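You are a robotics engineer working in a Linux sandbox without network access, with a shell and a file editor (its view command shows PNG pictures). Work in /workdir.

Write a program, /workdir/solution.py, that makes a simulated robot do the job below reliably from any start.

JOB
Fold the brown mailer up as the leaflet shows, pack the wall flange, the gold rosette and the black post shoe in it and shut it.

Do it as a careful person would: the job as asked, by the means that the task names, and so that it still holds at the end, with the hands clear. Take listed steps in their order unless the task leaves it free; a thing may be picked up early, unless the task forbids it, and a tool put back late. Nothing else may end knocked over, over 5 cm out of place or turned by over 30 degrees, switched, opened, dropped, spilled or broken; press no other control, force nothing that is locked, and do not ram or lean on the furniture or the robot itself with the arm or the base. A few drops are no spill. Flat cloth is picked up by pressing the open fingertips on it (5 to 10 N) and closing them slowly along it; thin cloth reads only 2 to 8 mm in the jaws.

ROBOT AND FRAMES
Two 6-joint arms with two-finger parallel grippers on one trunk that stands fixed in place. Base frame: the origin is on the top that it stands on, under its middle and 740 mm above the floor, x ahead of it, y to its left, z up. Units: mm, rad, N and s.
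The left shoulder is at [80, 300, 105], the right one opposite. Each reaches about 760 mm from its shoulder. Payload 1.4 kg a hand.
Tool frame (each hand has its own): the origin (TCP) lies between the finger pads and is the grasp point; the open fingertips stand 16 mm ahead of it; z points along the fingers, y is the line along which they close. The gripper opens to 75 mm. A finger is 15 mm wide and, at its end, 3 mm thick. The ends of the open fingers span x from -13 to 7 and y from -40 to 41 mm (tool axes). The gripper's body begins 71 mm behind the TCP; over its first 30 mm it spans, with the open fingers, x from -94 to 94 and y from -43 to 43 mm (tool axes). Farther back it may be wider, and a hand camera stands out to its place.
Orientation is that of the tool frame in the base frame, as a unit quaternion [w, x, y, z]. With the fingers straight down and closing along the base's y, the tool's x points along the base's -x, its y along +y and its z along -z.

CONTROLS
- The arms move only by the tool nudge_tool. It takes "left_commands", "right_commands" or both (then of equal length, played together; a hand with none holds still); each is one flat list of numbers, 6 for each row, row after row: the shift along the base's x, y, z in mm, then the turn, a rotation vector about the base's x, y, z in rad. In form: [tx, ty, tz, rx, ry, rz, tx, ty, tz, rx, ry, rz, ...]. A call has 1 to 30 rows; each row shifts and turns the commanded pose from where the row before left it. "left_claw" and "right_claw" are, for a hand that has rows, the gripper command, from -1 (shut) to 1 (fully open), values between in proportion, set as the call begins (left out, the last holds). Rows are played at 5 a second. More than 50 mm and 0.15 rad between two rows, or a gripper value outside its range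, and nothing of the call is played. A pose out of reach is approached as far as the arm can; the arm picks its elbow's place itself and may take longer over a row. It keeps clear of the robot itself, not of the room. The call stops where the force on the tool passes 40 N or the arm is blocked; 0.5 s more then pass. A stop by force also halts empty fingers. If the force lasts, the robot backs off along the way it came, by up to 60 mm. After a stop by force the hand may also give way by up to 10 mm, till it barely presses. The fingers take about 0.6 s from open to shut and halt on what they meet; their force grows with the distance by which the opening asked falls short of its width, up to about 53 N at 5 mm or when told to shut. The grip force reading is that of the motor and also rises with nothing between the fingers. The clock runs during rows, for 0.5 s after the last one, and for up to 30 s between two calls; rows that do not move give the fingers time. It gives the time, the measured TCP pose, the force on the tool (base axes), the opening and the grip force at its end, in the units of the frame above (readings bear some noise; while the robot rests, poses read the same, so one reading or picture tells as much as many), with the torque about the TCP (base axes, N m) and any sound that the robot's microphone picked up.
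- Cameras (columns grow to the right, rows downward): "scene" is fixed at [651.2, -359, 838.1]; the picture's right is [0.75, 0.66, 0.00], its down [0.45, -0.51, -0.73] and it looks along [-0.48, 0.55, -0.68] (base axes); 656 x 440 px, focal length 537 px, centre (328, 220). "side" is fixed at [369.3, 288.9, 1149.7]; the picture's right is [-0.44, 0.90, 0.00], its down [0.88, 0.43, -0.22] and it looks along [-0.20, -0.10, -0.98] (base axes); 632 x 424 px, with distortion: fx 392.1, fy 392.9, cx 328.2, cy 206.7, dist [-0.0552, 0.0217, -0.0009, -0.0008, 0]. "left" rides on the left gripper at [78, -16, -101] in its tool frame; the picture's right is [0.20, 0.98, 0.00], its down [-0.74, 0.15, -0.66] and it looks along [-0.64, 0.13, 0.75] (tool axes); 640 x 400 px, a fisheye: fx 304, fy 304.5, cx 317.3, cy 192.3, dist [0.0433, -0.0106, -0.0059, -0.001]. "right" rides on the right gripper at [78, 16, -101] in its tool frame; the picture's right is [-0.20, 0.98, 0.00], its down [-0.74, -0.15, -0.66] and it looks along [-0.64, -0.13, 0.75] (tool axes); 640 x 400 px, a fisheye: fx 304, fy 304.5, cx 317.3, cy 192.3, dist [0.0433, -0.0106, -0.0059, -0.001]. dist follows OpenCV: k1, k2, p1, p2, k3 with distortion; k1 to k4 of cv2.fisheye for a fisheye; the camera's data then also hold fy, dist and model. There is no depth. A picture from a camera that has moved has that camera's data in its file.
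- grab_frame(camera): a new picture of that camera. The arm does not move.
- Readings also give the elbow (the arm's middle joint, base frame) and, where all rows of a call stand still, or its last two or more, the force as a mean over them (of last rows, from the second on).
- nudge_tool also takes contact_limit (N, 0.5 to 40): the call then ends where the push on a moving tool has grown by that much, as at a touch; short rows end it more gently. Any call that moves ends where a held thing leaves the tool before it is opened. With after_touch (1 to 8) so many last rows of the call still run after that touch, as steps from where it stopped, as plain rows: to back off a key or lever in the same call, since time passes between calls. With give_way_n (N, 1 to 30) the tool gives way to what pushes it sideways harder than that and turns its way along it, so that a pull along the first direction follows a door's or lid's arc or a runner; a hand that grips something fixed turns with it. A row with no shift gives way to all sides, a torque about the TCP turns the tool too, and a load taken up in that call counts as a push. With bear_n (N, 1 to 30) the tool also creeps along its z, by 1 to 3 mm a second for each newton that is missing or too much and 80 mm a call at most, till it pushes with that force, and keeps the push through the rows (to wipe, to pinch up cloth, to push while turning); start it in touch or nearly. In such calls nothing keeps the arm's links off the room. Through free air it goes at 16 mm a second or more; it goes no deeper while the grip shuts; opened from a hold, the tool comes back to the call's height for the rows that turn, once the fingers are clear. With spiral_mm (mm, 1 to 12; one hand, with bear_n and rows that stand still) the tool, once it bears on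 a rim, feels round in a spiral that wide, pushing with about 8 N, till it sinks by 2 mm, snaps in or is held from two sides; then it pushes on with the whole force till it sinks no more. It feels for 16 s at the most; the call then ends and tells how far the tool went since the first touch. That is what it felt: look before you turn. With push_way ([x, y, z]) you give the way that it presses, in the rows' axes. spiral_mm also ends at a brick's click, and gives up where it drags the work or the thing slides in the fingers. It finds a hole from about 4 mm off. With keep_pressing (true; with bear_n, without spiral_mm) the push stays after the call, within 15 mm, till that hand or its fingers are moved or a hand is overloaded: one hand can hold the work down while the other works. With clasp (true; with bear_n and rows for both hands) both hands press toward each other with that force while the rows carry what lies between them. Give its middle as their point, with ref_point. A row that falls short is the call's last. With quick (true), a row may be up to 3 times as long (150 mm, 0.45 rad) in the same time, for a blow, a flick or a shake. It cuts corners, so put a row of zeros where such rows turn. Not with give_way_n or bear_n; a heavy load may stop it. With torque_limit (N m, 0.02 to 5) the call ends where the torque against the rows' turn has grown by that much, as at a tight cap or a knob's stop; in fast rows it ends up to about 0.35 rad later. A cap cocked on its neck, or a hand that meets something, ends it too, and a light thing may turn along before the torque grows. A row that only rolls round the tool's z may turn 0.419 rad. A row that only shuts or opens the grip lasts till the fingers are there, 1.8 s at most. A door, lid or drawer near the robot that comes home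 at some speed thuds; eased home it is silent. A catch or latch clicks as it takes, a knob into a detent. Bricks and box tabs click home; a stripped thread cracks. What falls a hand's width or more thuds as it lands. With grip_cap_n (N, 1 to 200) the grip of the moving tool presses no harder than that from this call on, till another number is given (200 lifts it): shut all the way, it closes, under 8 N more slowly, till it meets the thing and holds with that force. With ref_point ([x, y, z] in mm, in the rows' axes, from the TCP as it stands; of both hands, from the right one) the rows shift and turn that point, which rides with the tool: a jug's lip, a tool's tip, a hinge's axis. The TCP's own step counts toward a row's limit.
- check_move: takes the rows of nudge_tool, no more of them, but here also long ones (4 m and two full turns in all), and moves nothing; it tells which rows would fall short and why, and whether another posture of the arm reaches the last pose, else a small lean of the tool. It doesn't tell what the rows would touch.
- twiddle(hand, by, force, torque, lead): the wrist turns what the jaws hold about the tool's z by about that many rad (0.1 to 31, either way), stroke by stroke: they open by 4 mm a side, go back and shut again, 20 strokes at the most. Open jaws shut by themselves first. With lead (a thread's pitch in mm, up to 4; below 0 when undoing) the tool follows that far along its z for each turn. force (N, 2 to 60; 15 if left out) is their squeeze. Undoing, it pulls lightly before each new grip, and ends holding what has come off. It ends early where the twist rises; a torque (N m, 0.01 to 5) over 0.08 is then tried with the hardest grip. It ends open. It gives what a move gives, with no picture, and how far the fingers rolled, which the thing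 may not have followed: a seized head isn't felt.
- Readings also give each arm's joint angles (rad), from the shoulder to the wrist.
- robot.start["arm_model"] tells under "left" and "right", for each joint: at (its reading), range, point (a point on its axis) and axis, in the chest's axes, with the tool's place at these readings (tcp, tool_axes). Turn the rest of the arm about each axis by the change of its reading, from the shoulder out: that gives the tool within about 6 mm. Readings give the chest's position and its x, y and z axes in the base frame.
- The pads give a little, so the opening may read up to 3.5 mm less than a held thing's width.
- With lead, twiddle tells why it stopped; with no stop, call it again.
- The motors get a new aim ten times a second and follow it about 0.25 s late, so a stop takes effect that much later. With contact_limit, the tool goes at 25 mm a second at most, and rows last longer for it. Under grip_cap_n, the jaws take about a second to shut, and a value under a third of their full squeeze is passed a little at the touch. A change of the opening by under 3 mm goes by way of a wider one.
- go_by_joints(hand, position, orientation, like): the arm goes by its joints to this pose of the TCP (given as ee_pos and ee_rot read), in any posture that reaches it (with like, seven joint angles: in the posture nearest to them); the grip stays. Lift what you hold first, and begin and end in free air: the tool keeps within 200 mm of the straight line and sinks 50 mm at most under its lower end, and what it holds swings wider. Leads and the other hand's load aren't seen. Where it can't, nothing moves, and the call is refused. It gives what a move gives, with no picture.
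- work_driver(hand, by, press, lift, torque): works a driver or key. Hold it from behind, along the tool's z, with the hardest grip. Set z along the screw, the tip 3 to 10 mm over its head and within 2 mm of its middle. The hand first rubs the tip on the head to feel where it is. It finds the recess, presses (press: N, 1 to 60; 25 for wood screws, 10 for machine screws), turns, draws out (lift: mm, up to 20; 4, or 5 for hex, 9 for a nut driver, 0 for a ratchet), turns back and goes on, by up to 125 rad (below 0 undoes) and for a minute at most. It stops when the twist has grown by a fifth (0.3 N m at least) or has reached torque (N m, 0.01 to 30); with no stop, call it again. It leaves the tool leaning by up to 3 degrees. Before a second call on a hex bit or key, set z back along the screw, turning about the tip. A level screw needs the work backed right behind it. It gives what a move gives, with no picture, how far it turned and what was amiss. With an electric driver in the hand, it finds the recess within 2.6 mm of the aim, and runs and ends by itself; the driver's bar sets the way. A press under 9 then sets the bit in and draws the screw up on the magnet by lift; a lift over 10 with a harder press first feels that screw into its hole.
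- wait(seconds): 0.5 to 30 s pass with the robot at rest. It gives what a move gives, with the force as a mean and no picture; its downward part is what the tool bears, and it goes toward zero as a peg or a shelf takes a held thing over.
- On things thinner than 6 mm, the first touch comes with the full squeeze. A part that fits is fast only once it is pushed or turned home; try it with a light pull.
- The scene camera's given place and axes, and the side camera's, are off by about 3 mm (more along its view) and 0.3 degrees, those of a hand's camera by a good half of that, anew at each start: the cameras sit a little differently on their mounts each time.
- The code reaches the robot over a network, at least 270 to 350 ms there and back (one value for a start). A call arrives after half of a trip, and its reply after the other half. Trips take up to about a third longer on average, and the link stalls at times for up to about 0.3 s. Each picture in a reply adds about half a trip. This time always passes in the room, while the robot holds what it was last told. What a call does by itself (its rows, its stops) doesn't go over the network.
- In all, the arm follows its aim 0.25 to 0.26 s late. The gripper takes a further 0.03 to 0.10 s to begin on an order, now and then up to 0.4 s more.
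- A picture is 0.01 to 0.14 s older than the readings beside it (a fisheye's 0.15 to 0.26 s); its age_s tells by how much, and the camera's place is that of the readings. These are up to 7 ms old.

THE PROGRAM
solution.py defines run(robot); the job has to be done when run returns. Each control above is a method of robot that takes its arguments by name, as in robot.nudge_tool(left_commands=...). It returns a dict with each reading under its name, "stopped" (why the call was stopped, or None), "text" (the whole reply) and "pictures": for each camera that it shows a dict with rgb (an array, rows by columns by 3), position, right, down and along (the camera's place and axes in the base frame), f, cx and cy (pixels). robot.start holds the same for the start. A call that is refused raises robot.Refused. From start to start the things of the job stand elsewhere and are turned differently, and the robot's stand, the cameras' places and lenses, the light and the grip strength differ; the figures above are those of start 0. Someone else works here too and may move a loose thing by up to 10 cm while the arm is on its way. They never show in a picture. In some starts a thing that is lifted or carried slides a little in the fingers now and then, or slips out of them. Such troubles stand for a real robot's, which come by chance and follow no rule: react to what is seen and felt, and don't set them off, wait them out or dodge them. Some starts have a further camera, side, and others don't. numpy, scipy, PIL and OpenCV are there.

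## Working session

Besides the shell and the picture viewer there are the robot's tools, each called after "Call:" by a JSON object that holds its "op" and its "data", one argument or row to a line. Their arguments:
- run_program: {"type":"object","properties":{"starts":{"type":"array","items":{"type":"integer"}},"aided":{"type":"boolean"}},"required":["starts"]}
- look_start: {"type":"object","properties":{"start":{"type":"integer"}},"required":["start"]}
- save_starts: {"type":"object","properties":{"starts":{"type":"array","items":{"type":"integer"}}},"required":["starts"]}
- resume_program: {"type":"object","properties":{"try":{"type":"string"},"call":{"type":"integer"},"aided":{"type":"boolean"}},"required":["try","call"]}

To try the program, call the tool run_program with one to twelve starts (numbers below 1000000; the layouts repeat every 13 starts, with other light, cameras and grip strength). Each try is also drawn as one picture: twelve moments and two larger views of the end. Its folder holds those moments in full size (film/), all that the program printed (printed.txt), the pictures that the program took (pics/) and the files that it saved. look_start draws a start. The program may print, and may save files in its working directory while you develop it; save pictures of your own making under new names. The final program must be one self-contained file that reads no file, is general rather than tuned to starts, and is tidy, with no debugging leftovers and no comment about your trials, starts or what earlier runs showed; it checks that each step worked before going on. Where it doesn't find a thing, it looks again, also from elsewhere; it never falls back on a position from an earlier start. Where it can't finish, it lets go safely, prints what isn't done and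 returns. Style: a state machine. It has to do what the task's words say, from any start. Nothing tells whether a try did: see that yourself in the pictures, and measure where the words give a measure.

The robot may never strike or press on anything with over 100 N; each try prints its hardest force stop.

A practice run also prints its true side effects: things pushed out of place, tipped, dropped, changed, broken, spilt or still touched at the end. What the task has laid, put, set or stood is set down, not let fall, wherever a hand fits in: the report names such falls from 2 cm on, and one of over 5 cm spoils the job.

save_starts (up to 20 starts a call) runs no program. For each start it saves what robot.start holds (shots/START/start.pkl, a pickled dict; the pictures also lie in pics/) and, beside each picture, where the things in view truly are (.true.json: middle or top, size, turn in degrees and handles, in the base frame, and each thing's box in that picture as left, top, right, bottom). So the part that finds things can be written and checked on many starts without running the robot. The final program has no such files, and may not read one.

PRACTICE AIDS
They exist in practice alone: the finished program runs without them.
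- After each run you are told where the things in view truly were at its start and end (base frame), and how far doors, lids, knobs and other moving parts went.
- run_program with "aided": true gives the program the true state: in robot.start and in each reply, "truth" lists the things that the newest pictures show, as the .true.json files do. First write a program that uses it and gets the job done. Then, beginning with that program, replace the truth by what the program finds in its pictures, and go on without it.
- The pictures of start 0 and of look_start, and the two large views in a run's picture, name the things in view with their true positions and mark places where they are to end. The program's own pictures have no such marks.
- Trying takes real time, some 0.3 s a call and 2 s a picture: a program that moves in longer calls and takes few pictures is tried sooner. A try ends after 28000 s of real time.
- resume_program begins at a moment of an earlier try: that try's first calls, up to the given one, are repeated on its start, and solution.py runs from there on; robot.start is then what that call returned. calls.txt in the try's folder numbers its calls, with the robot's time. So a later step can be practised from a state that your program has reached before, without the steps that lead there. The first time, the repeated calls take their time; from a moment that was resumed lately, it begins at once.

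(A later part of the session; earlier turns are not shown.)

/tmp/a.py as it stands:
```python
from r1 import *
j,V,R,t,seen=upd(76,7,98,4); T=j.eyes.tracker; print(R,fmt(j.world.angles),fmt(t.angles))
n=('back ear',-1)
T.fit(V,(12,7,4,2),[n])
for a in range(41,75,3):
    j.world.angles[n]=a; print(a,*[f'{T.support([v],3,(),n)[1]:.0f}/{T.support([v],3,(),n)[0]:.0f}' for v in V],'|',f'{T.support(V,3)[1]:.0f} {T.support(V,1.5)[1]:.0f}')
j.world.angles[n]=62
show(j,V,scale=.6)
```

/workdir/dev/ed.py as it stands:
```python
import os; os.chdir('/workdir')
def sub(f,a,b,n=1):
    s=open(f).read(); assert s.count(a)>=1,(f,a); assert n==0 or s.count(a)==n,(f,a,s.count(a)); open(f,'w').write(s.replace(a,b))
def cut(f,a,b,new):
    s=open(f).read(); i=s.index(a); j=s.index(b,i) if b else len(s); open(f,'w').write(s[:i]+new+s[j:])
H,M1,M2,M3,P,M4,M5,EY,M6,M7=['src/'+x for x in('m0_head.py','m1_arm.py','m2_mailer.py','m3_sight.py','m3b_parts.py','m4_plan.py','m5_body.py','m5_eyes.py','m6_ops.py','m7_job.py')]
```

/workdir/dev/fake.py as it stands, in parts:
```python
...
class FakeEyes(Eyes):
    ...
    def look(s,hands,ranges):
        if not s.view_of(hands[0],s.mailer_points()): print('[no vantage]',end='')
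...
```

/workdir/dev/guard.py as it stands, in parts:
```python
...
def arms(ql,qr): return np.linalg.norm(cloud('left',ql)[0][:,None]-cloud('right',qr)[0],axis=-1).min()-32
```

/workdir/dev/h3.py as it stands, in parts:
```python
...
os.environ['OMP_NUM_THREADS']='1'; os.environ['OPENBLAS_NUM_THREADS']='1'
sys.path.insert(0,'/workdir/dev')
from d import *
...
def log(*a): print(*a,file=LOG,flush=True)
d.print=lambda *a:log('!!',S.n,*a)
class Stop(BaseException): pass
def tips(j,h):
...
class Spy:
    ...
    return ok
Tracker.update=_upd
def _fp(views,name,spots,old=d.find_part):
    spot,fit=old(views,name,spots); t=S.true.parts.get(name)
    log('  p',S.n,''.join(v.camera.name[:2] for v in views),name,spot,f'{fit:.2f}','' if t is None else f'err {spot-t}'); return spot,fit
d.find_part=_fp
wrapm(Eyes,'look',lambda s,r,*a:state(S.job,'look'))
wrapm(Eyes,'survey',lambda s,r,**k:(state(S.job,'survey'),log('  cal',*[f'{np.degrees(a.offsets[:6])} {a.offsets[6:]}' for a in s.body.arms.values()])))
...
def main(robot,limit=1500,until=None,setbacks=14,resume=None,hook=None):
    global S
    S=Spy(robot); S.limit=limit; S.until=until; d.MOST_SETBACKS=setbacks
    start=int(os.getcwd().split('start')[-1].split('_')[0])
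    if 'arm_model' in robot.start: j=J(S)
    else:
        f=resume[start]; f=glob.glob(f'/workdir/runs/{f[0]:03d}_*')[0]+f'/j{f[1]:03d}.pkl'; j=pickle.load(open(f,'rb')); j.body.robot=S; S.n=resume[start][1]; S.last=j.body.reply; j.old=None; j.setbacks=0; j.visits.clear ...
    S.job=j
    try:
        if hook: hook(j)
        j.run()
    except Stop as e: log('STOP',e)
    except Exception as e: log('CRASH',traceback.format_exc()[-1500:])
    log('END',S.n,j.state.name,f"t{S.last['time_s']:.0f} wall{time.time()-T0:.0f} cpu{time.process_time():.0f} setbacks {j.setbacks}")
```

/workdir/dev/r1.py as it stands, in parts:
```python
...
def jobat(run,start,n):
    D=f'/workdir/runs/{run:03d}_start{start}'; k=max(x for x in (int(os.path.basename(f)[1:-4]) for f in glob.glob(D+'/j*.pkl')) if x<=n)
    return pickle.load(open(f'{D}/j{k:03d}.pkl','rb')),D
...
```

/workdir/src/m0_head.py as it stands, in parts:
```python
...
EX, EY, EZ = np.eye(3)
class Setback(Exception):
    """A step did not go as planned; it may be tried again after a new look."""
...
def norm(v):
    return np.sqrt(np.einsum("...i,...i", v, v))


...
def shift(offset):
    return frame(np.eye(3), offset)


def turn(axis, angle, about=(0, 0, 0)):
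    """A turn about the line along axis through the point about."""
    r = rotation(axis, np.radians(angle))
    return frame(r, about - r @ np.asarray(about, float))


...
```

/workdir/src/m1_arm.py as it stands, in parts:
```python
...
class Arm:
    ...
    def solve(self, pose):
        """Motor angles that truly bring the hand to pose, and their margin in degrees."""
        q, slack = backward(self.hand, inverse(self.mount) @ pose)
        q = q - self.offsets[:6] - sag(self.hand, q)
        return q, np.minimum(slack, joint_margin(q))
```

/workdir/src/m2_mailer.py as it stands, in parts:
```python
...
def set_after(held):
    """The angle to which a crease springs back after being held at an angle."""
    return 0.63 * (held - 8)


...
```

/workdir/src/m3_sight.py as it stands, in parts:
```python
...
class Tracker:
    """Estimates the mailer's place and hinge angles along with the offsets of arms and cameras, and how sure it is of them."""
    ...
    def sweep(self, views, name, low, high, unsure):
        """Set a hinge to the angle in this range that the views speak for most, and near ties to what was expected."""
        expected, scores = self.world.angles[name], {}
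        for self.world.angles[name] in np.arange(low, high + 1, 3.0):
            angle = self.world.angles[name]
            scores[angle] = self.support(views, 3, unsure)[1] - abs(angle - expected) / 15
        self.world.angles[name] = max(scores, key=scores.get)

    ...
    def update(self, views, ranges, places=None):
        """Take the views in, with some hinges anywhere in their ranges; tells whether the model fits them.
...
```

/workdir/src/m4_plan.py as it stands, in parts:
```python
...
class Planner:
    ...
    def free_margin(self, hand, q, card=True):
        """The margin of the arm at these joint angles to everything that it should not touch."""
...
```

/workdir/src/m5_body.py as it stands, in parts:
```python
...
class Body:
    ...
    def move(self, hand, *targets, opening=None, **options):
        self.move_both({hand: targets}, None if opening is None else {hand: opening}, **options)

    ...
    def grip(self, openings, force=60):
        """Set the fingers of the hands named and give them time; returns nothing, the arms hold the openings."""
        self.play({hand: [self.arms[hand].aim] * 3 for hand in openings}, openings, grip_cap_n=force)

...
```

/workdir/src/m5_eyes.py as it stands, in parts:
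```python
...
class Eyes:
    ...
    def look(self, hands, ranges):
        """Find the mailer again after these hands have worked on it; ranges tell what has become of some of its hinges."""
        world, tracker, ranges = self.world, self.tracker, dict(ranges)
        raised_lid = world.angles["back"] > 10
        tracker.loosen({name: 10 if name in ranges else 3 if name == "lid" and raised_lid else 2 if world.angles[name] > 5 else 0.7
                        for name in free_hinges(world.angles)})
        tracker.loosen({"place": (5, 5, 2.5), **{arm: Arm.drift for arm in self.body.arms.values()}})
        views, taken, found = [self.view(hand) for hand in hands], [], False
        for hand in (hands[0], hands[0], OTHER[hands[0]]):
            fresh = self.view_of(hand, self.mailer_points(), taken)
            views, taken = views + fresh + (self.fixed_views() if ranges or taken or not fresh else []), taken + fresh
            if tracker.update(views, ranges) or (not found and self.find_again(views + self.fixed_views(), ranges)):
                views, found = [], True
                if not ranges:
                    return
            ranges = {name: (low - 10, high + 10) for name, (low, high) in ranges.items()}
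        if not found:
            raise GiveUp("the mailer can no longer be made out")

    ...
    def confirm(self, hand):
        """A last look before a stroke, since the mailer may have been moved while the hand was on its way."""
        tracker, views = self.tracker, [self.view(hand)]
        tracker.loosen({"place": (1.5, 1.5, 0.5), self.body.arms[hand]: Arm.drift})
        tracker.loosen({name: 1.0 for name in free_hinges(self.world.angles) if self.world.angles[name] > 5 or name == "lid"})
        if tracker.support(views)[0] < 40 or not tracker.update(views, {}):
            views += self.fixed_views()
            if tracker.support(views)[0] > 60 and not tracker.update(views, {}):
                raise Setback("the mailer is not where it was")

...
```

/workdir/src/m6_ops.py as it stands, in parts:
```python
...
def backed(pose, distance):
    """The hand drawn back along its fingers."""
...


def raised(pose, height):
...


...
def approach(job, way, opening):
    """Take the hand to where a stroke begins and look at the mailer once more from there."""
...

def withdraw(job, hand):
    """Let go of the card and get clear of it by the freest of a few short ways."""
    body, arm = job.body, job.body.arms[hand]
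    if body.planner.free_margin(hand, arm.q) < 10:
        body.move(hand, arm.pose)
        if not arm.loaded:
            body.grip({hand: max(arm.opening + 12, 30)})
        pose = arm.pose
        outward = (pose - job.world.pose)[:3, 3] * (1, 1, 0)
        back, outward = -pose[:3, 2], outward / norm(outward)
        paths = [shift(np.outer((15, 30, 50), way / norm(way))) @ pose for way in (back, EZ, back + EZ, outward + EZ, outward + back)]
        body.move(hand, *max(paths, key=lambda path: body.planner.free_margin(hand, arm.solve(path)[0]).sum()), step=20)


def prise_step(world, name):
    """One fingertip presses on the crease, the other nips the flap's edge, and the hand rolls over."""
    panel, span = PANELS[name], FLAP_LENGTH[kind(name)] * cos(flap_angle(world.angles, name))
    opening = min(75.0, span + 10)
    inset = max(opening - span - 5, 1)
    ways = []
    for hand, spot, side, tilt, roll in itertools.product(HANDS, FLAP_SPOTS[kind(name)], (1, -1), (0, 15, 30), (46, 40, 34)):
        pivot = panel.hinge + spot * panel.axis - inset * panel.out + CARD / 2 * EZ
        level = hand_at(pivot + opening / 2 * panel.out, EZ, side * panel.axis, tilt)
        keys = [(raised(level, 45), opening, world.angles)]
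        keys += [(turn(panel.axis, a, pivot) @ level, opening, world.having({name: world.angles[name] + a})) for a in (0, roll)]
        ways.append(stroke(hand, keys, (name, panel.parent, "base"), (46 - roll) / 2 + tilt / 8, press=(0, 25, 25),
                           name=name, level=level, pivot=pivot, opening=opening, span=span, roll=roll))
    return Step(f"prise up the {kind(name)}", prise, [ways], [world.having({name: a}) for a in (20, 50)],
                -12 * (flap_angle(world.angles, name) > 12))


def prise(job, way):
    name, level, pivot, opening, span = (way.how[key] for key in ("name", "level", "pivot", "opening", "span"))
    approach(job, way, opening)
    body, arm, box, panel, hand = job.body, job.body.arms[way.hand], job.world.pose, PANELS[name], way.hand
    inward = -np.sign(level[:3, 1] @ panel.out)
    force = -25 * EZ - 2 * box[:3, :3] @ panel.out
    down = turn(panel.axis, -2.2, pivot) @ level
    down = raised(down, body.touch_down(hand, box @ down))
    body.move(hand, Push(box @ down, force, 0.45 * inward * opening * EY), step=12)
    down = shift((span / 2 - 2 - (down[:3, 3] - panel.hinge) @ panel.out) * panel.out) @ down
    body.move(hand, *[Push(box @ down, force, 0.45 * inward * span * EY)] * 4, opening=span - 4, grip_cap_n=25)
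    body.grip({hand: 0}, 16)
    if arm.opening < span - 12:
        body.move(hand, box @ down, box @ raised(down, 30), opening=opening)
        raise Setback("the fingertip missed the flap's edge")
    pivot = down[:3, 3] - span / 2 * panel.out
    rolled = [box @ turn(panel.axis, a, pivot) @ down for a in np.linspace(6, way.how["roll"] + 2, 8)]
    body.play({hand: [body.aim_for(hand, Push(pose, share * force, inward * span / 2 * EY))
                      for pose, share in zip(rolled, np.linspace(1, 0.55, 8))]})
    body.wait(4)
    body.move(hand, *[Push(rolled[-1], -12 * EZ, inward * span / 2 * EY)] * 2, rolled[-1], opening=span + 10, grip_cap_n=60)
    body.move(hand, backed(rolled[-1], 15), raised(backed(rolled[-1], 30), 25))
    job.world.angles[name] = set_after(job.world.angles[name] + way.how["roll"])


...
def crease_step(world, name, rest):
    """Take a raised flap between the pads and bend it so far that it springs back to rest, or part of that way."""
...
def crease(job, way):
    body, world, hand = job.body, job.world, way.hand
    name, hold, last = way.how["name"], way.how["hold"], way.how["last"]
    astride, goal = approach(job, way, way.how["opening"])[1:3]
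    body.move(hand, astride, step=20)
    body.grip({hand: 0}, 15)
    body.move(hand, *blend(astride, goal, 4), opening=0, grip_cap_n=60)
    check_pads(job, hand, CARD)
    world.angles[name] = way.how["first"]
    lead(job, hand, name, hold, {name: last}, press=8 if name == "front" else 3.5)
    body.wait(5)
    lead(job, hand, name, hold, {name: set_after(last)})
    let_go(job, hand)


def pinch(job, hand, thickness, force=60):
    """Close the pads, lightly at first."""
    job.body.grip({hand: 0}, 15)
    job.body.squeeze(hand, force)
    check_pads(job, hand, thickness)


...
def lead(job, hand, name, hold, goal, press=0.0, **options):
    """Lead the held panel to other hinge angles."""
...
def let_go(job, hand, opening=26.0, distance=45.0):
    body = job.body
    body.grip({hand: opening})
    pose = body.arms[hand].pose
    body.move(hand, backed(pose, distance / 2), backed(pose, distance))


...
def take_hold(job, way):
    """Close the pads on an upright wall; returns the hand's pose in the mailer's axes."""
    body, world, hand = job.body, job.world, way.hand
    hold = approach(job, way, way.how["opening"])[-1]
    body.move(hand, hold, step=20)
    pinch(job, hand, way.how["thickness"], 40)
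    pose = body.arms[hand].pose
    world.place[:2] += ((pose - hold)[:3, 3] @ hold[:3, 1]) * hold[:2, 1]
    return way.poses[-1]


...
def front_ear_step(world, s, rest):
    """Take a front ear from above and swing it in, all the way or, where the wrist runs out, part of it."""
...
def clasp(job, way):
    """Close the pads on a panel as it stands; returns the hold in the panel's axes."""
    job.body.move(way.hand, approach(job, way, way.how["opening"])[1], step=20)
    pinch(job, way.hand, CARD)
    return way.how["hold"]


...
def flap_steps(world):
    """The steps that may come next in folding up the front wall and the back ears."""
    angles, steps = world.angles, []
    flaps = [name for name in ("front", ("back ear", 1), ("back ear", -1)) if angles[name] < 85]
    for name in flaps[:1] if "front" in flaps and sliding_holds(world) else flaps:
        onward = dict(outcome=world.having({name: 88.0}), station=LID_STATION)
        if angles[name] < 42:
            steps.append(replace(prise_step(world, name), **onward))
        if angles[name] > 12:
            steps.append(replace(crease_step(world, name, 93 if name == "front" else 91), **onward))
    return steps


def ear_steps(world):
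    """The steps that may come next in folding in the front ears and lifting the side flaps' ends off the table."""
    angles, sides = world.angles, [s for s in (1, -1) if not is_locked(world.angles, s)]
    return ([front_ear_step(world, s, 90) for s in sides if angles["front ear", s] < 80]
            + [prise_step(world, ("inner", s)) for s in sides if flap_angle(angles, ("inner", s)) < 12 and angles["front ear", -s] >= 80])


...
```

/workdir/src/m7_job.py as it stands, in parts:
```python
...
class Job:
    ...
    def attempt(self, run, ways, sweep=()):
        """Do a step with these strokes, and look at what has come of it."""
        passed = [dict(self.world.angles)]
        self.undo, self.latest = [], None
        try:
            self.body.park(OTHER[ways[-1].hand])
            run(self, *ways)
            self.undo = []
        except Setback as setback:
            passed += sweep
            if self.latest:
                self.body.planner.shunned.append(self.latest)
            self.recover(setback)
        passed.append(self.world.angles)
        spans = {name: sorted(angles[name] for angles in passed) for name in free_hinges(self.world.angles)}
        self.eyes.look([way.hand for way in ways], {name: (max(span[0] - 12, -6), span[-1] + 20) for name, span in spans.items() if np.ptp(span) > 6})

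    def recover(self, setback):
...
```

View /workdir/v/a.png

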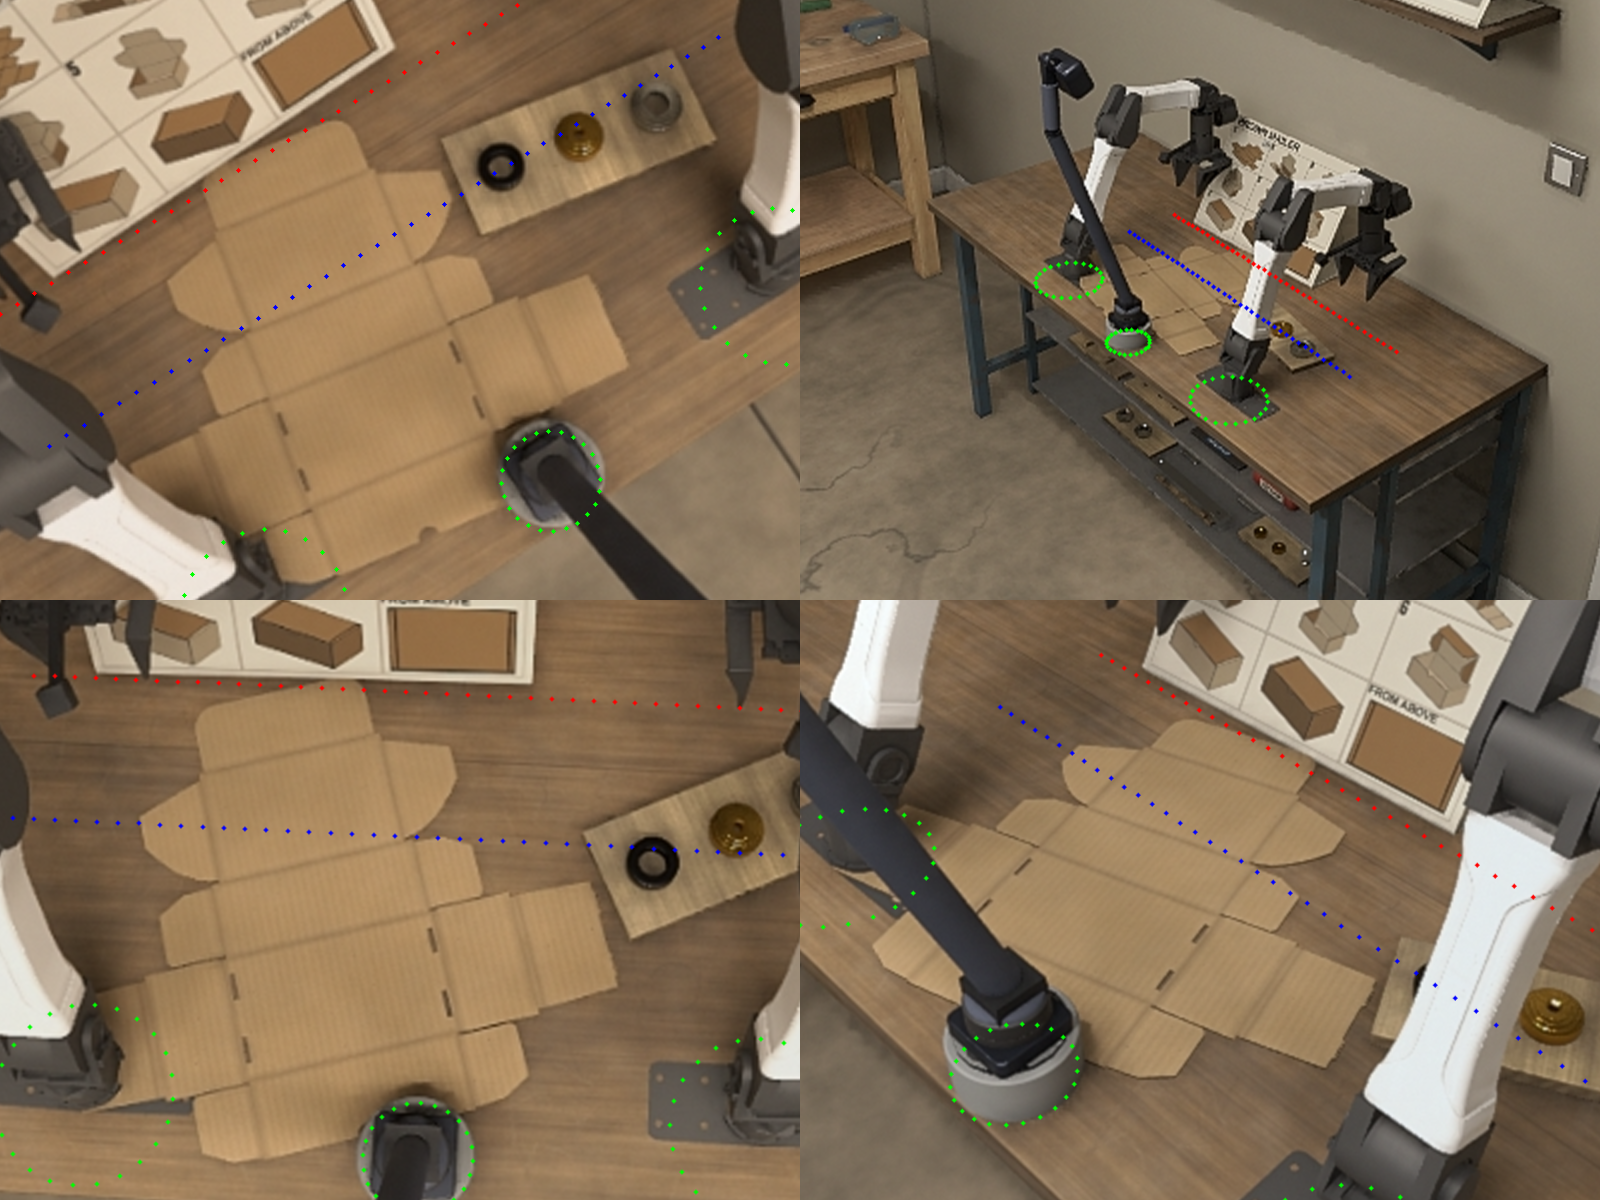

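```bash
cd /workdir; python3 - <<'EOF'
import sys; sys.path.insert(0,'/workdir/dev')
from ed import *
sub('dev/h3.py',"d.print=lambda *a:log('!!',S.n,*a)\n","")
sub('dev/h3.py',"    S=Spy(robot); S.limit","    d.print=lambda *a:log('!!',S.n,*a); Tracker.update=_upd; d.find_part=_fp\n    S=Spy(robot); S.limit")
sub('dev/h3.py',"Tracker.update=_upd\ndef","def"); sub('dev/h3.py',"d.find_part=_fp\nwrapm","wrapm")
sub('dev/h3.py',"setbacks {j.setbacks}\")","setbacks {j.setbacks} rss{__import__('resource').getrusage(0).ru_maxrss//1000}\")")
# front ears are pushed back by the side flaps
sub(M6,"""    lead(job, hand, name, hold, {name: set_after(last)})
    let_go(job, hand)


def pinch""","""    lead(job, hand, name, hold, {name: set_after(last)})
    if name == "front" and last > 120:      # the side flaps have bent the ears back
        world.angles.update({("front ear", s): -20.0 for s in (1, -1)})
    let_go(job, hand)


def pinch""")
sub(M7,"""        self.eyes.look([way.hand for way in ways], {name: (max(span[0] - 12, -6), span[-1] + 20) for name, span in spans.items() if np.ptp(span) > 6})
""","""        ranges = {name: (span[0] - (6 if abs(span[0]) < 6 else 12), span[-1] + 20) for name, span in spans.items() if np.ptp(span) > 6}
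        self.eyes.look([way.hand for way in ways], ranges)
""")
sub(EY,"2 if world.angles[name] > 5 else","2 if abs(world.angles[name]) > 5 else")
sub(EY,"if self.world.angles[name] > 5 or name","if abs(self.world.angles[name]) > 5 or name")
# letting go
cut(M6,"def withdraw(job, hand):","def prise_step","""def withdraw(job, hand):
    \"\"\"Let go of the card, wherever the hand is, and get clear of it.\"\"\"
    body, arm = job.body, job.body.arms[hand]
    if body.planner.free_margin(hand, arm.q) < 10:
        body.move(hand, arm.pose)
        if not arm.loaded:
            body.grip({hand: max(arm.opening + 12, 30)})
        back_off(job, hand)


def back_off(job, hand, *path):
    \"\"\"Leave the card along a path; with none, or if that is out of reach, by the freest of a few short ways.\"\"\"
    body, arm = job.body, job.body.arms[hand]
    if not path or arm.solve(np.array(path))[1].min() < -1:
        pose = arm.pose
        outward = (pose - job.world.pose)[:3, 3] * (1, 1, 0)
        back, outward = -pose[:3, 2], outward / norm(outward)
        paths = [shift(np.outer((15, 30, 50), way / norm(way))) @ pose @ turn(EY, tilt * np.arange(1, 4) / 3)
                 for way in (back, EZ, back + EZ, outward + EZ, outward + back) for tilt in (0, 15, -15)]
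        path = max(paths, key=lambda path: body.planner.free_margin(hand, arm.solve(path)[0]).sum() + min(30 * arm.solve(path)[1].min(), 0))
    body.move(hand, *path, step=25)


""")
sub(M6,"    body.move(hand, backed(rolled[-1], 15), raised(backed(rolled[-1], 30), 25))\n    job.world.angles[name] = set_after(job.world.angles[name] + way.how[\"roll\"])","    job.world.angles[name] = set_after(job.world.angles[name] + way.how[\"roll\"])\n    back_off(job, hand, backed(rolled[-1], 15), raised(backed(rolled[-1], 30), 25))")
sub(M6,"    body.move(hand, backed(pose, distance / 2), backed(pose, distance))","    back_off(job, hand, backed(pose, distance / 2), backed(pose, distance))")
sub(M6,'("back ear", -1)) if angles[name] < 85]','("back ear", -1)) if angles[name] < 79]')
# do not close on card that the hand has not got round
sub(M6,"""def pinch(job, hand""","""def get_round(job, hand, pose):
    \"\"\"Bring the open fingers in on both sides of a piece of card.\"\"\"
    job.body.move(hand, pose, step=20)
    if (pose - job.body.arms[hand].pose)[:3, 3] @ pose[:3, 2] > 8:
        raise Setback("a fingertip has landed on the card's edge")


def pinch(job, hand""")
sub(M6,"    body.move(hand, astride, step=20)\n    body.grip({hand: 0}, 15)","    get_round(job, hand, astride)\n    body.grip({hand: 0}, 15)")
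sub(M6,"    body.move(hand, hold, step=20)\n    pinch","    get_round(job, hand, hold)\n    pinch")
sub(M6,"""    job.body.move(way.hand, approach(job, way, way.how["opening"])[1], step=20)""","""    get_round(job, way.hand, approach(job, way, way.how["opening"])[1])""")
sub(M6,"""    return ([front_ear_step(world, s, 90)""","""    if angles["front"] < 79 and all(angles["front ear", s] < 25 for s in (1, -1)):
        return [crease_step(world, "front", 93)]
    return ([front_ear_step(world, s, 90)""")
EOF
./R /tmp/a.py
```

```text
{('back ear', -1): (np.float64(7.239927286222709), 83.0)} RBe=25 LBe=63 RBe=24 LBe=62
41 -3/22 4/26 35/29 6/42 | 654 603
44 -4/23 14/26 41/29 13/41 | 678 619
47 -4/22 24/26 45/29 20/40 | 701 649
50 -2/22 16/26 45/29 24/39 | 687 641
53 -3/21 11/26 42/29 27/38 | 682 639
56 -2/20 10/18 38/29 28/37 | 679 637
59 -1/20 15/18 34/30 28/36 | 683 643
62 14/28 17/18 33/30 26/35 | 697 659
65 11/28 19/22 32/30 23/34 | 694 652
68 2/18 18/26 32/30 19/33 | 679 636
71 -2/28 13/26 31/31 14/31 | 663 620
74 -3/28 11/27 31/32 8/27 | 652 607
```

View /workdir/v/a.png

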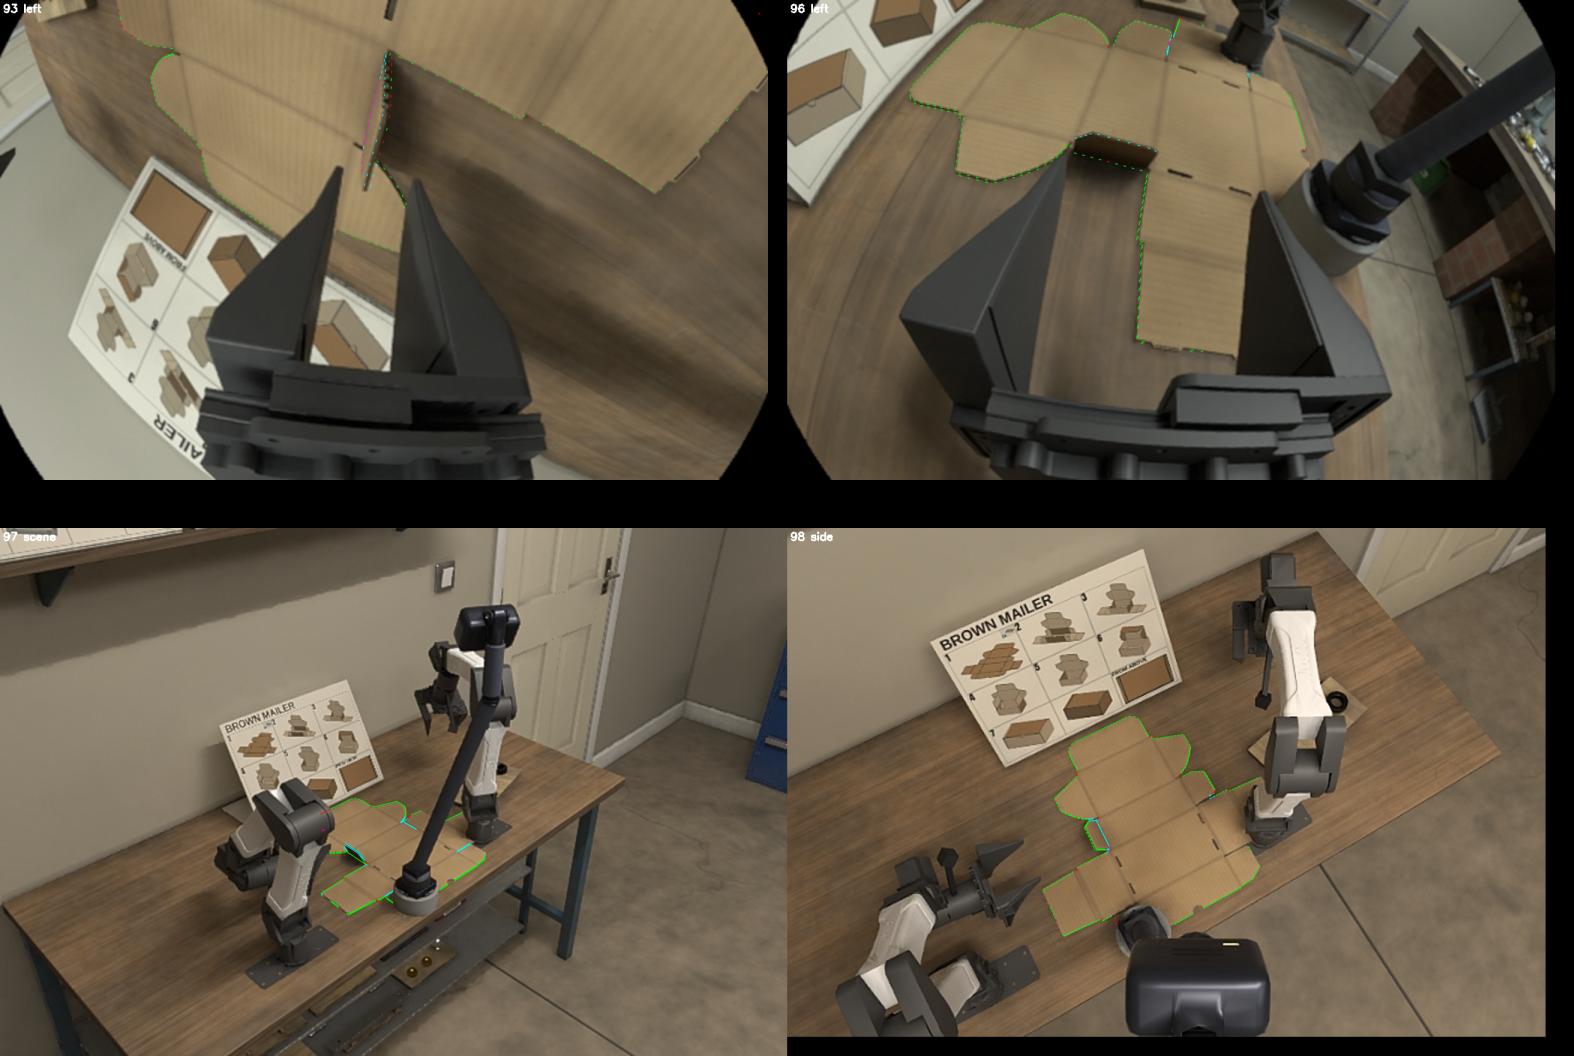

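```bash
cd /workdir; python3 - <<'EOF'
import sys; sys.path.insert(0,'/workdir/dev')
from ed import *
sub(M3,"- abs(angle - expected) / 15","- np.interp(abs(angle - expected), (0, 25, 150), (0, 10, 18))")
EOF
for s in 12 0 7 2 11; do echo $s; awk '/^> /{k=0;nm=$3} /prise<attempt|press_down/{k++; if(k==2) print "  ",$2,$4,$5,$6,$7}' runs/076_start$s/log.txt; done
cat > /tmp/a.py <<'EOF'
from r1 import *
for n in (39,80,113,159,237,336):
    j,D=jobat(76,2,n)
    print(n,*[f'{np.degrees(a.offsets[:6])} {a.offsets[6:]}' for a in j.body.arms.values()]); print('     ',*[f'{k[:2]}{c.offsets}' for k,c in j.eyes.cameras.items()])
EOF
./R /tmp/a.py
```

```text
12
   51 R (-152,87,-2.0)(-90,87,0.1) u(-.04,-.01,1.00) F(-0,0,25)
   68 R (92,85,1.0)(154,86,-0.5) u(.03,-.00,1.00) F(2,1,24)
   119 R (-77,-130,-3.2)(-77,-56,-0.6) u(-.00,-.03,1.00) F(-1,-3,24)
   136 R (-45,-127,-3.2)(-45,-53,-0.5) u(-.00,-.04,1.00) F(1,1,24)
   312 R (159,-1,0.8)(209,-0,0.8) u(-.00,-.00,1.00) F(-2,2,17)
   337 R (189,-1,1.0)(239,-1,1.0) u(-.00,.00,1.00) F(0,2,18)
0
   51 L (-80,-130,-2.0)(-79,-56,0.2) u(.00,-.03,1.00) F(-1,-2,24)
   118 R (-90,85,0.5)(-151,86,-2.3) u(-.05,.00,1.00) F(-2,-0,23)
   152 L (150,85,-4.6)(88,85,-1.8) u(.05,.01,1.00) F(2,0,24)
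7
   51 R (-152,87,-4.2)(-90,87,-1.6) u(-.04,-.00,1.00) F(-2,1,24)
   68 R (90,86,-0.7)(152,86,-2.5) u(.03,-.00,1.00) F(-1,-1,21)
   137 R (-79,-130,-3.8)(-79,-56,-1.6) u(.00,-.03,1.00) F(-1,-1,24)
   154 R (-80,-130,-4.1)(-80,-56,-1.8) u(.00,-.03,1.00) F(-1,-3,25)
   354 L (-210,3,0.7)(-160,2,0.4) u(.01,-.01,1.00) F(0,0,21)
2
   50 R (39,-53,-2.3)(40,-128,-4.1) u(-.23,-.03,.97) F(1,-1,24)
   118 L (151,84,-4.6)(90,84,-2.0) u(.04,.01,1.00) F(4,0,23)
   132 L (88,86,-0.2)(151,86,-3.0) u(.04,.00,1.00) F(3,0,22)
   164 R (-151,87,-3.9)(-90,87,-1.4) u(-.04,.00,1.00) F(-1,-0,24)
   224 R (-151,87,-3.2)(-90,87,-0.3) u(-.05,.01,1.00) F(-1,2,24)
11
   56 L (88,89,-1.5)(150,89,-3.7) u(.03,-.00,1.00) F(1,1,23)
   73 L (-155,88,-2.5)(-93,88,-0.3) u(-.03,-.00,1.00) F(-1,-0,19)
   122 L (77,-53,-1.3)(77,-128,-3.2) u(.01,-.03,1.00) F(-1,-1,21)
   139 L (44,-51,-0.8)(44,-126,-3.3) u(.00,-.03,1.00) F(-2,0,21)
   365 L (-234,-18,1.0)(-199,18,1.1) u(.00,-.00,1.00) F(2,-1,18)
39 [-0.2 -0.2  0.1  1.1  1.5  2.6] [ 4.9  2.  -1.2 -0.2  0.2  0. ] [-0.2  0.1  0.3  0.  -0.2 -2.3] [ 1.6  5.6 -1.5 -0.1 -0.3 -0. ]
      sc[-0.4  0.   4.8 -0.2 -0.1  0. ] ri[ 0.2  0.5  0.5 -0.   0.   0. ] le[ 1.5  0.3 -0.2  0.   0.  -0. ] si[ 0.4 -0.1  3.8 -0.1  0.2 -0. ]
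80 [-0.2 -0.2  0.1  1.1  1.5  2.6] [ 5.1  2.9 -1.3 -0.2  0.2  0. ] [-0.2 -0.1  0.3 -0.  -0.2 -2.3] [ 2.   6.9 -1.6 -0.  -0.2 -0. ]
      sc[-0.5 -0.2  5.8 -0.2 -0.1 -0. ] ri[-0.5  0.6  1.2 -0.1  0.   0. ] le[ 1.6  0.3 -0.2  0.   0.1 -0. ] si[ 0.6 -0.1  4.5 -0.1  0.2 -0. ]
113 [-0.2 -0.3  0.2  1.   1.4  2.5] [ 6.5  4.6 -1.6 -0.2  0.4  0. ] [-0.1 -0.1  0.3 -0.  -0.2 -2.2] [ 2.8  8.2 -1.9  0.  -0.1 -0. ]
      sc[-0.5 -0.5  7.2 -0.3 -0.1  0.1] ri[-0.7  0.4  1.  -0.1  0.   0. ] le[ 2.2  0.  -0.1  0.   0.  -0. ] si[ 0.8  0.   5.1 -0.   0.2 -0. ]
159 [ 0.  -0.6  0.2  1.   1.3  2.7] [ 7.6  5.5 -1.2 -0.1  0.5 -0. ] [-0.1 -0.   0.2 -0.1 -0.4 -2.3] [ 2.9  9.  -0.8 -0.1 -0.1 -0. ]
      sc[-0.3 -0.8  8.4 -0.3 -0.1  0.1] ri[-0.7  0.5  1.4 -0.1  0.   0.1] le[ 2.8  0.5 -0.5 -0.1 -0.  -0.1] si[ 1.1  0.3  6.  -0.   0.3 -0.1]
237 [ 0.1 -0.6  0.4  1.   1.4  2.7] [ 6.  10.3  0.4  0.   0.4 -0. ] [-0.2  0.   0.2 -0.1 -0.4 -2.3] [ 0.3 13.3  1.5 -0.2 -0.1 -0. ]
      sc[-0.1 -2.  10.4 -0.4 -0.   0. ] ri[-0.9  0.5  2.1 -0.1  0.1  0.1] le[ 2.9  0.4 -0.5 -0.1 -0.  -0.1] si[ 1.8  1.3 10.2  0.2  0.3 -0.1]
336 [ 0.1 -0.8  0.3  1.1  1.4  2.8] [ 4.5 11.5  0.7  0.1  0.5 -0. ] [-0.2 -0.   0.2 -0.2 -0.3 -2.1] [-1.4 14.9  0.8 -0.3 -0.1 -0. ]
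      sc[-0.  -2.8 12.  -0.4  0.   0. ] ri[-0.7  0.3  2.4 -0.1  0.   0. ] le[ 3.   0.2 -0.7 -0.1 -0.  -0.1] si[ 2.5  1.7 12.2  0.2  0.3 -0. ]
```

```bash
cd /workdir; for s in 12 0 7 2 11; do echo -n "$s: "; awk '/^> /{k=0;nm=$3} /prise<attempt/{k++; if(k==4) printf "%s %s %s; ",$2,$4,$5}' runs/076_start$s/log.txt; echo; done; ./L 76 2 127 137 | cut -c1-100;  ./L 76 2 159 171 | cut -c1-100; ./L 76 11 134 143 | cut -c1-100; ./L 76 7 131 143 | cut -c1-100
```

```text
12: 53 R (-145,87,-2.8)(-90,87,-0.1); 70 R (93,85,1.0)(147,86,-1.1); 121 R (-77,-126,-3.1)(-77,-58,-0.9); 138 R (-46,-120,-3.0)(-46,-56,-0.4); 
0: 53 L (-80,-127,-2.0)(-80,-57,0.2); 120 R (-92,84,0.5)(-144,85,-1.9); 154 L (142,85,-5.1)(91,85,-2.2); 
7: 53 R (-145,88,-4.2)(-90,88,-1.5); 70 R (92,87,-0.0)(147,87,-1.8); 139 R (-79,-127,-4.0)(-79,-56,-1.4); 156 R (-80,-126,-4.3)(-80,-57,-1.8); 
2: 52 R (39,-55,-2.1)(39,-124,-3.9); 120 L (96,86,-2.1)(96,86,-2.1); 134 L (94,86,-1.4)(144,86,-3.6); 166 R (-147,87,-4.0)(-90,87,-1.4); 226 R (-145,89,-2.0)(-95,89,-0.1); 
11: 58 L (93,90,-1.4)(143,90,-3.1); 75 L (-148,88,-2.4)(-98,87,-0.8); 124 L (77,-55,-1.1)(77,-126,-3.1); 141 L (43,-62,-1.2)(43,-81,-3.1); 
--- /workdir/runs/076_start2
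  u 127 lelescsi ok  663/963 ['RBe'] left  1.2s
  = 127 t260 look (187,132,-29) err 3,5,0.7  front=85 RFe=-1/-19!
> 127 prise 21 left m19 RBe roll=34 [121.  86.   3.]
  . 128 travel<approach L (92,85,49.2)(155,85,49.1) u(.00,.01,1.00) F(-2,-0,-0) w63.2 g0 
  u 129 le ok  55/100  left  0.1s
  . 131 prise<attempt L (90,85,1.9)(153,85,-0.3) u(.03,.01,1.00) F(-0,-0,2) w62.7 g0 
  . 132 prise<attempt L (88,86,-0.2)(151,86,-3.0) u(.04,.00,1.00) F(3,0,22) w62.7 g0 
  . 133 prise<attempt L (94,87,-1.2)(144,87,-3.4) u(.04,.00,1.00) F(1,-1,21) w49.9 g13 
  . 134 prise<attempt L (94,86,-1.4)(144,86,-3.6) u(.04,.00,1.00) F(3,1,22) w49.9 g13 
  . 135 prise<attempt L (90,85,0.6)(132,86,26.7) u(-.53,-.00,.85) F(1,-1,13) w48.9 g17 
  . 137 prise<attempt L (94,85,4.0)(144,85,39.7) u(-.58,.01,.82) F(0,-0,2) w61.6 g0 
--- /workdir/runs/076_start2
  u 159 riri ok  328/412  left  0.3s
  = 159 t342 look (132,4,-89) err 3,6,0.5  front=86 RFe=-3/-14! RBe=17
> 159 prise 27 right m24 LBe roll=46 [-121.   86.    3.]
  . 160 travel<approach R (-152,87,50.6)(-91,87,49.8) u(.01,.00,1.00) F(4,-2,-2) w61.6 g0 
  u 161 ri ok  101/121  left  0.1s
  . 163 prise<attempt R (-152,87,-0.3)(-90,87,1.7) u(-.03,.01,1.00) F(1,-1,1) w61.6 g0 
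  . 164 prise<attempt R (-151,87,-3.9)(-90,87,-1.4) u(-.04,.00,1.00) F(-1,-0,24) w61.6 g0 
  . 165 prise<attempt R (-146,87,-4.8)(-89,87,-2.1) u(-.05,.00,1.00) F(-3,2,23) w57.3 g21 
  . 166 prise<attempt R (-147,87,-4.0)(-90,87,-1.4) u(-.05,.00,1.00) F(-2,2,23) w56.9 g17 
  . 167 prise<attempt R (-150,89,29.8)(-91,88,3.1) u(.42,-.00,.91) F(1,-1,0) w64.0 g0 {'stopped': 's
  . 169 prise<attempt R (-133,86,49.0)(-90,87,4.3) u(.72,-.00,.69) F(-0,-0,3) w61.7 g0 
  . 170 prise<attempt R (-102,81,75.6)(-56,81,33.4) u(.68,.01,.73) F(-2,2,-2) w62.2 g0 
--- /workdir/runs/076_start11
  u 134 lelescsi ok  607/846 ['front'] left  0.9s
  = 134 t266 look (179,115,-38) err 1,-3,-0.1  front=21? RBe=60 LBe=24
> 134 prise 27 left m24 front roll=46 [ 45. -90.   3.]
  . 135 travel<approach L (41,-51,50.8)(41,-126,51.1) u(.00,.00,1.00) F(-1,2,-0) w75.2 g0 
  u 136 le ok  71/114  left  0.1s
  . 138 prise<attempt L (44,-52,1.0)(43,-127,-1.2) u(.00,-.03,1.00) F(-1,0,0) w75.2 g0 
  . 139 prise<attempt L (44,-51,-0.8)(44,-126,-3.3) u(.00,-.03,1.00) F(-2,0,21) w75.1 g0 
  . 140 prise<attempt L (44,-54,-0.8)(44,-117,-3.5) u(.00,-.04,1.00) F(1,-1,21) w63.4 g8 
  . 141 prise<attempt L (43,-62,-1.2)(43,-81,-3.1) u(-.00,-.10,.99) F(1,2,23) w18.9 g4 
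  . 142 prise<attempt L (43,-47,31.6)(43,-123,28.9) u(.01,-.04,1.00) F(-1,1,-1) w75.1 g0 
!! 142 Setback in folding up the front wall and the back ears: the fingertip missed the flap's edge.
  . 143 withdraw<unwind L (43,-47,33.2)(43,-122,30.7) u(.01,-.03,1.00) F(1,-0,0) w75.1 g0 
--- /workdir/runs/076_start7
  u 131 lele ok  274/358  left  0.3s
  = 131 t269 look (154,-103,-127) err 1,5,0.0  RBe=27? LBe=63
> 131 prise 27 right m24 front roll=46 [-78. -93.   3.]
  . 132 travel<park L (-553,-225,151.5)(-521,-157,152.0) u(.37,-.18,.91) F(-2,0,2) w75.0 g0 
  . 133 travel<approach R (-79,-132,48.9)(-79,-57,48.9) u(.01,-.00,1.00) F(-1,-1,0) w75.0 g0 
  u 134 ri ok  65/106  left  0.1s
  . 136 prise<attempt R (-78,-130,-1.9)(-79,-55,0.5) u(.00,-.03,1.00) F(-2,-0,4) w75.0 g0 
  . 137 prise<attempt R (-79,-130,-3.8)(-79,-56,-1.6) u(.00,-.03,1.00) F(-1,-1,24) w74.9 g0 
  . 138 prise<attempt R (-79,-127,-4.0)(-79,-56,-1.4) u(.01,-.04,1.00) F(-1,-2,22) w71.3 g20 
  . 139 prise<attempt R (-79,-127,-4.0)(-79,-56,-1.4) u(.01,-.04,1.00) F(-0,-2,24) w71.3 g19 
  . 140 prise<attempt R (-79,-93,36.6)(-80,-55,0.1) u(.01,.69,.72) F(-2,2,12) w52.8 g0 
  . 142 prise<attempt R (-77,-109,59.2)(-76,-59,3.7) u(-.00,.74,.67) F(-0,-0,1) w74.9 g0 
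  . 143 prise<attempt R (-79,-86,96.5)(-78,-34,42.5) u(-.01,.72,.69) F(-2,1,-0) w74.9 g0 
```

```bash
cd /workdir; cat > solution.py <<'EOF'
import sys; sys.path.insert(0,'/workdir/dev')
import h3
def run(robot): h3.main(robot,limit=1560,setbacks=6)
EOF
for i in $(seq 0 25) 34 47; do ls shots/$i/pics | grep -q side || echo -n "$i "; done; cd /tmp; FROM=BACK_WALL TO=EARS timeout 100 /workdir/R /workdir/dev/fake.py 12
```

```text
12 [132. -75. -97.] | raise_RBe:r15 | l>(225,0,-90) |    calls 28 sim 64s cpu 6s
```

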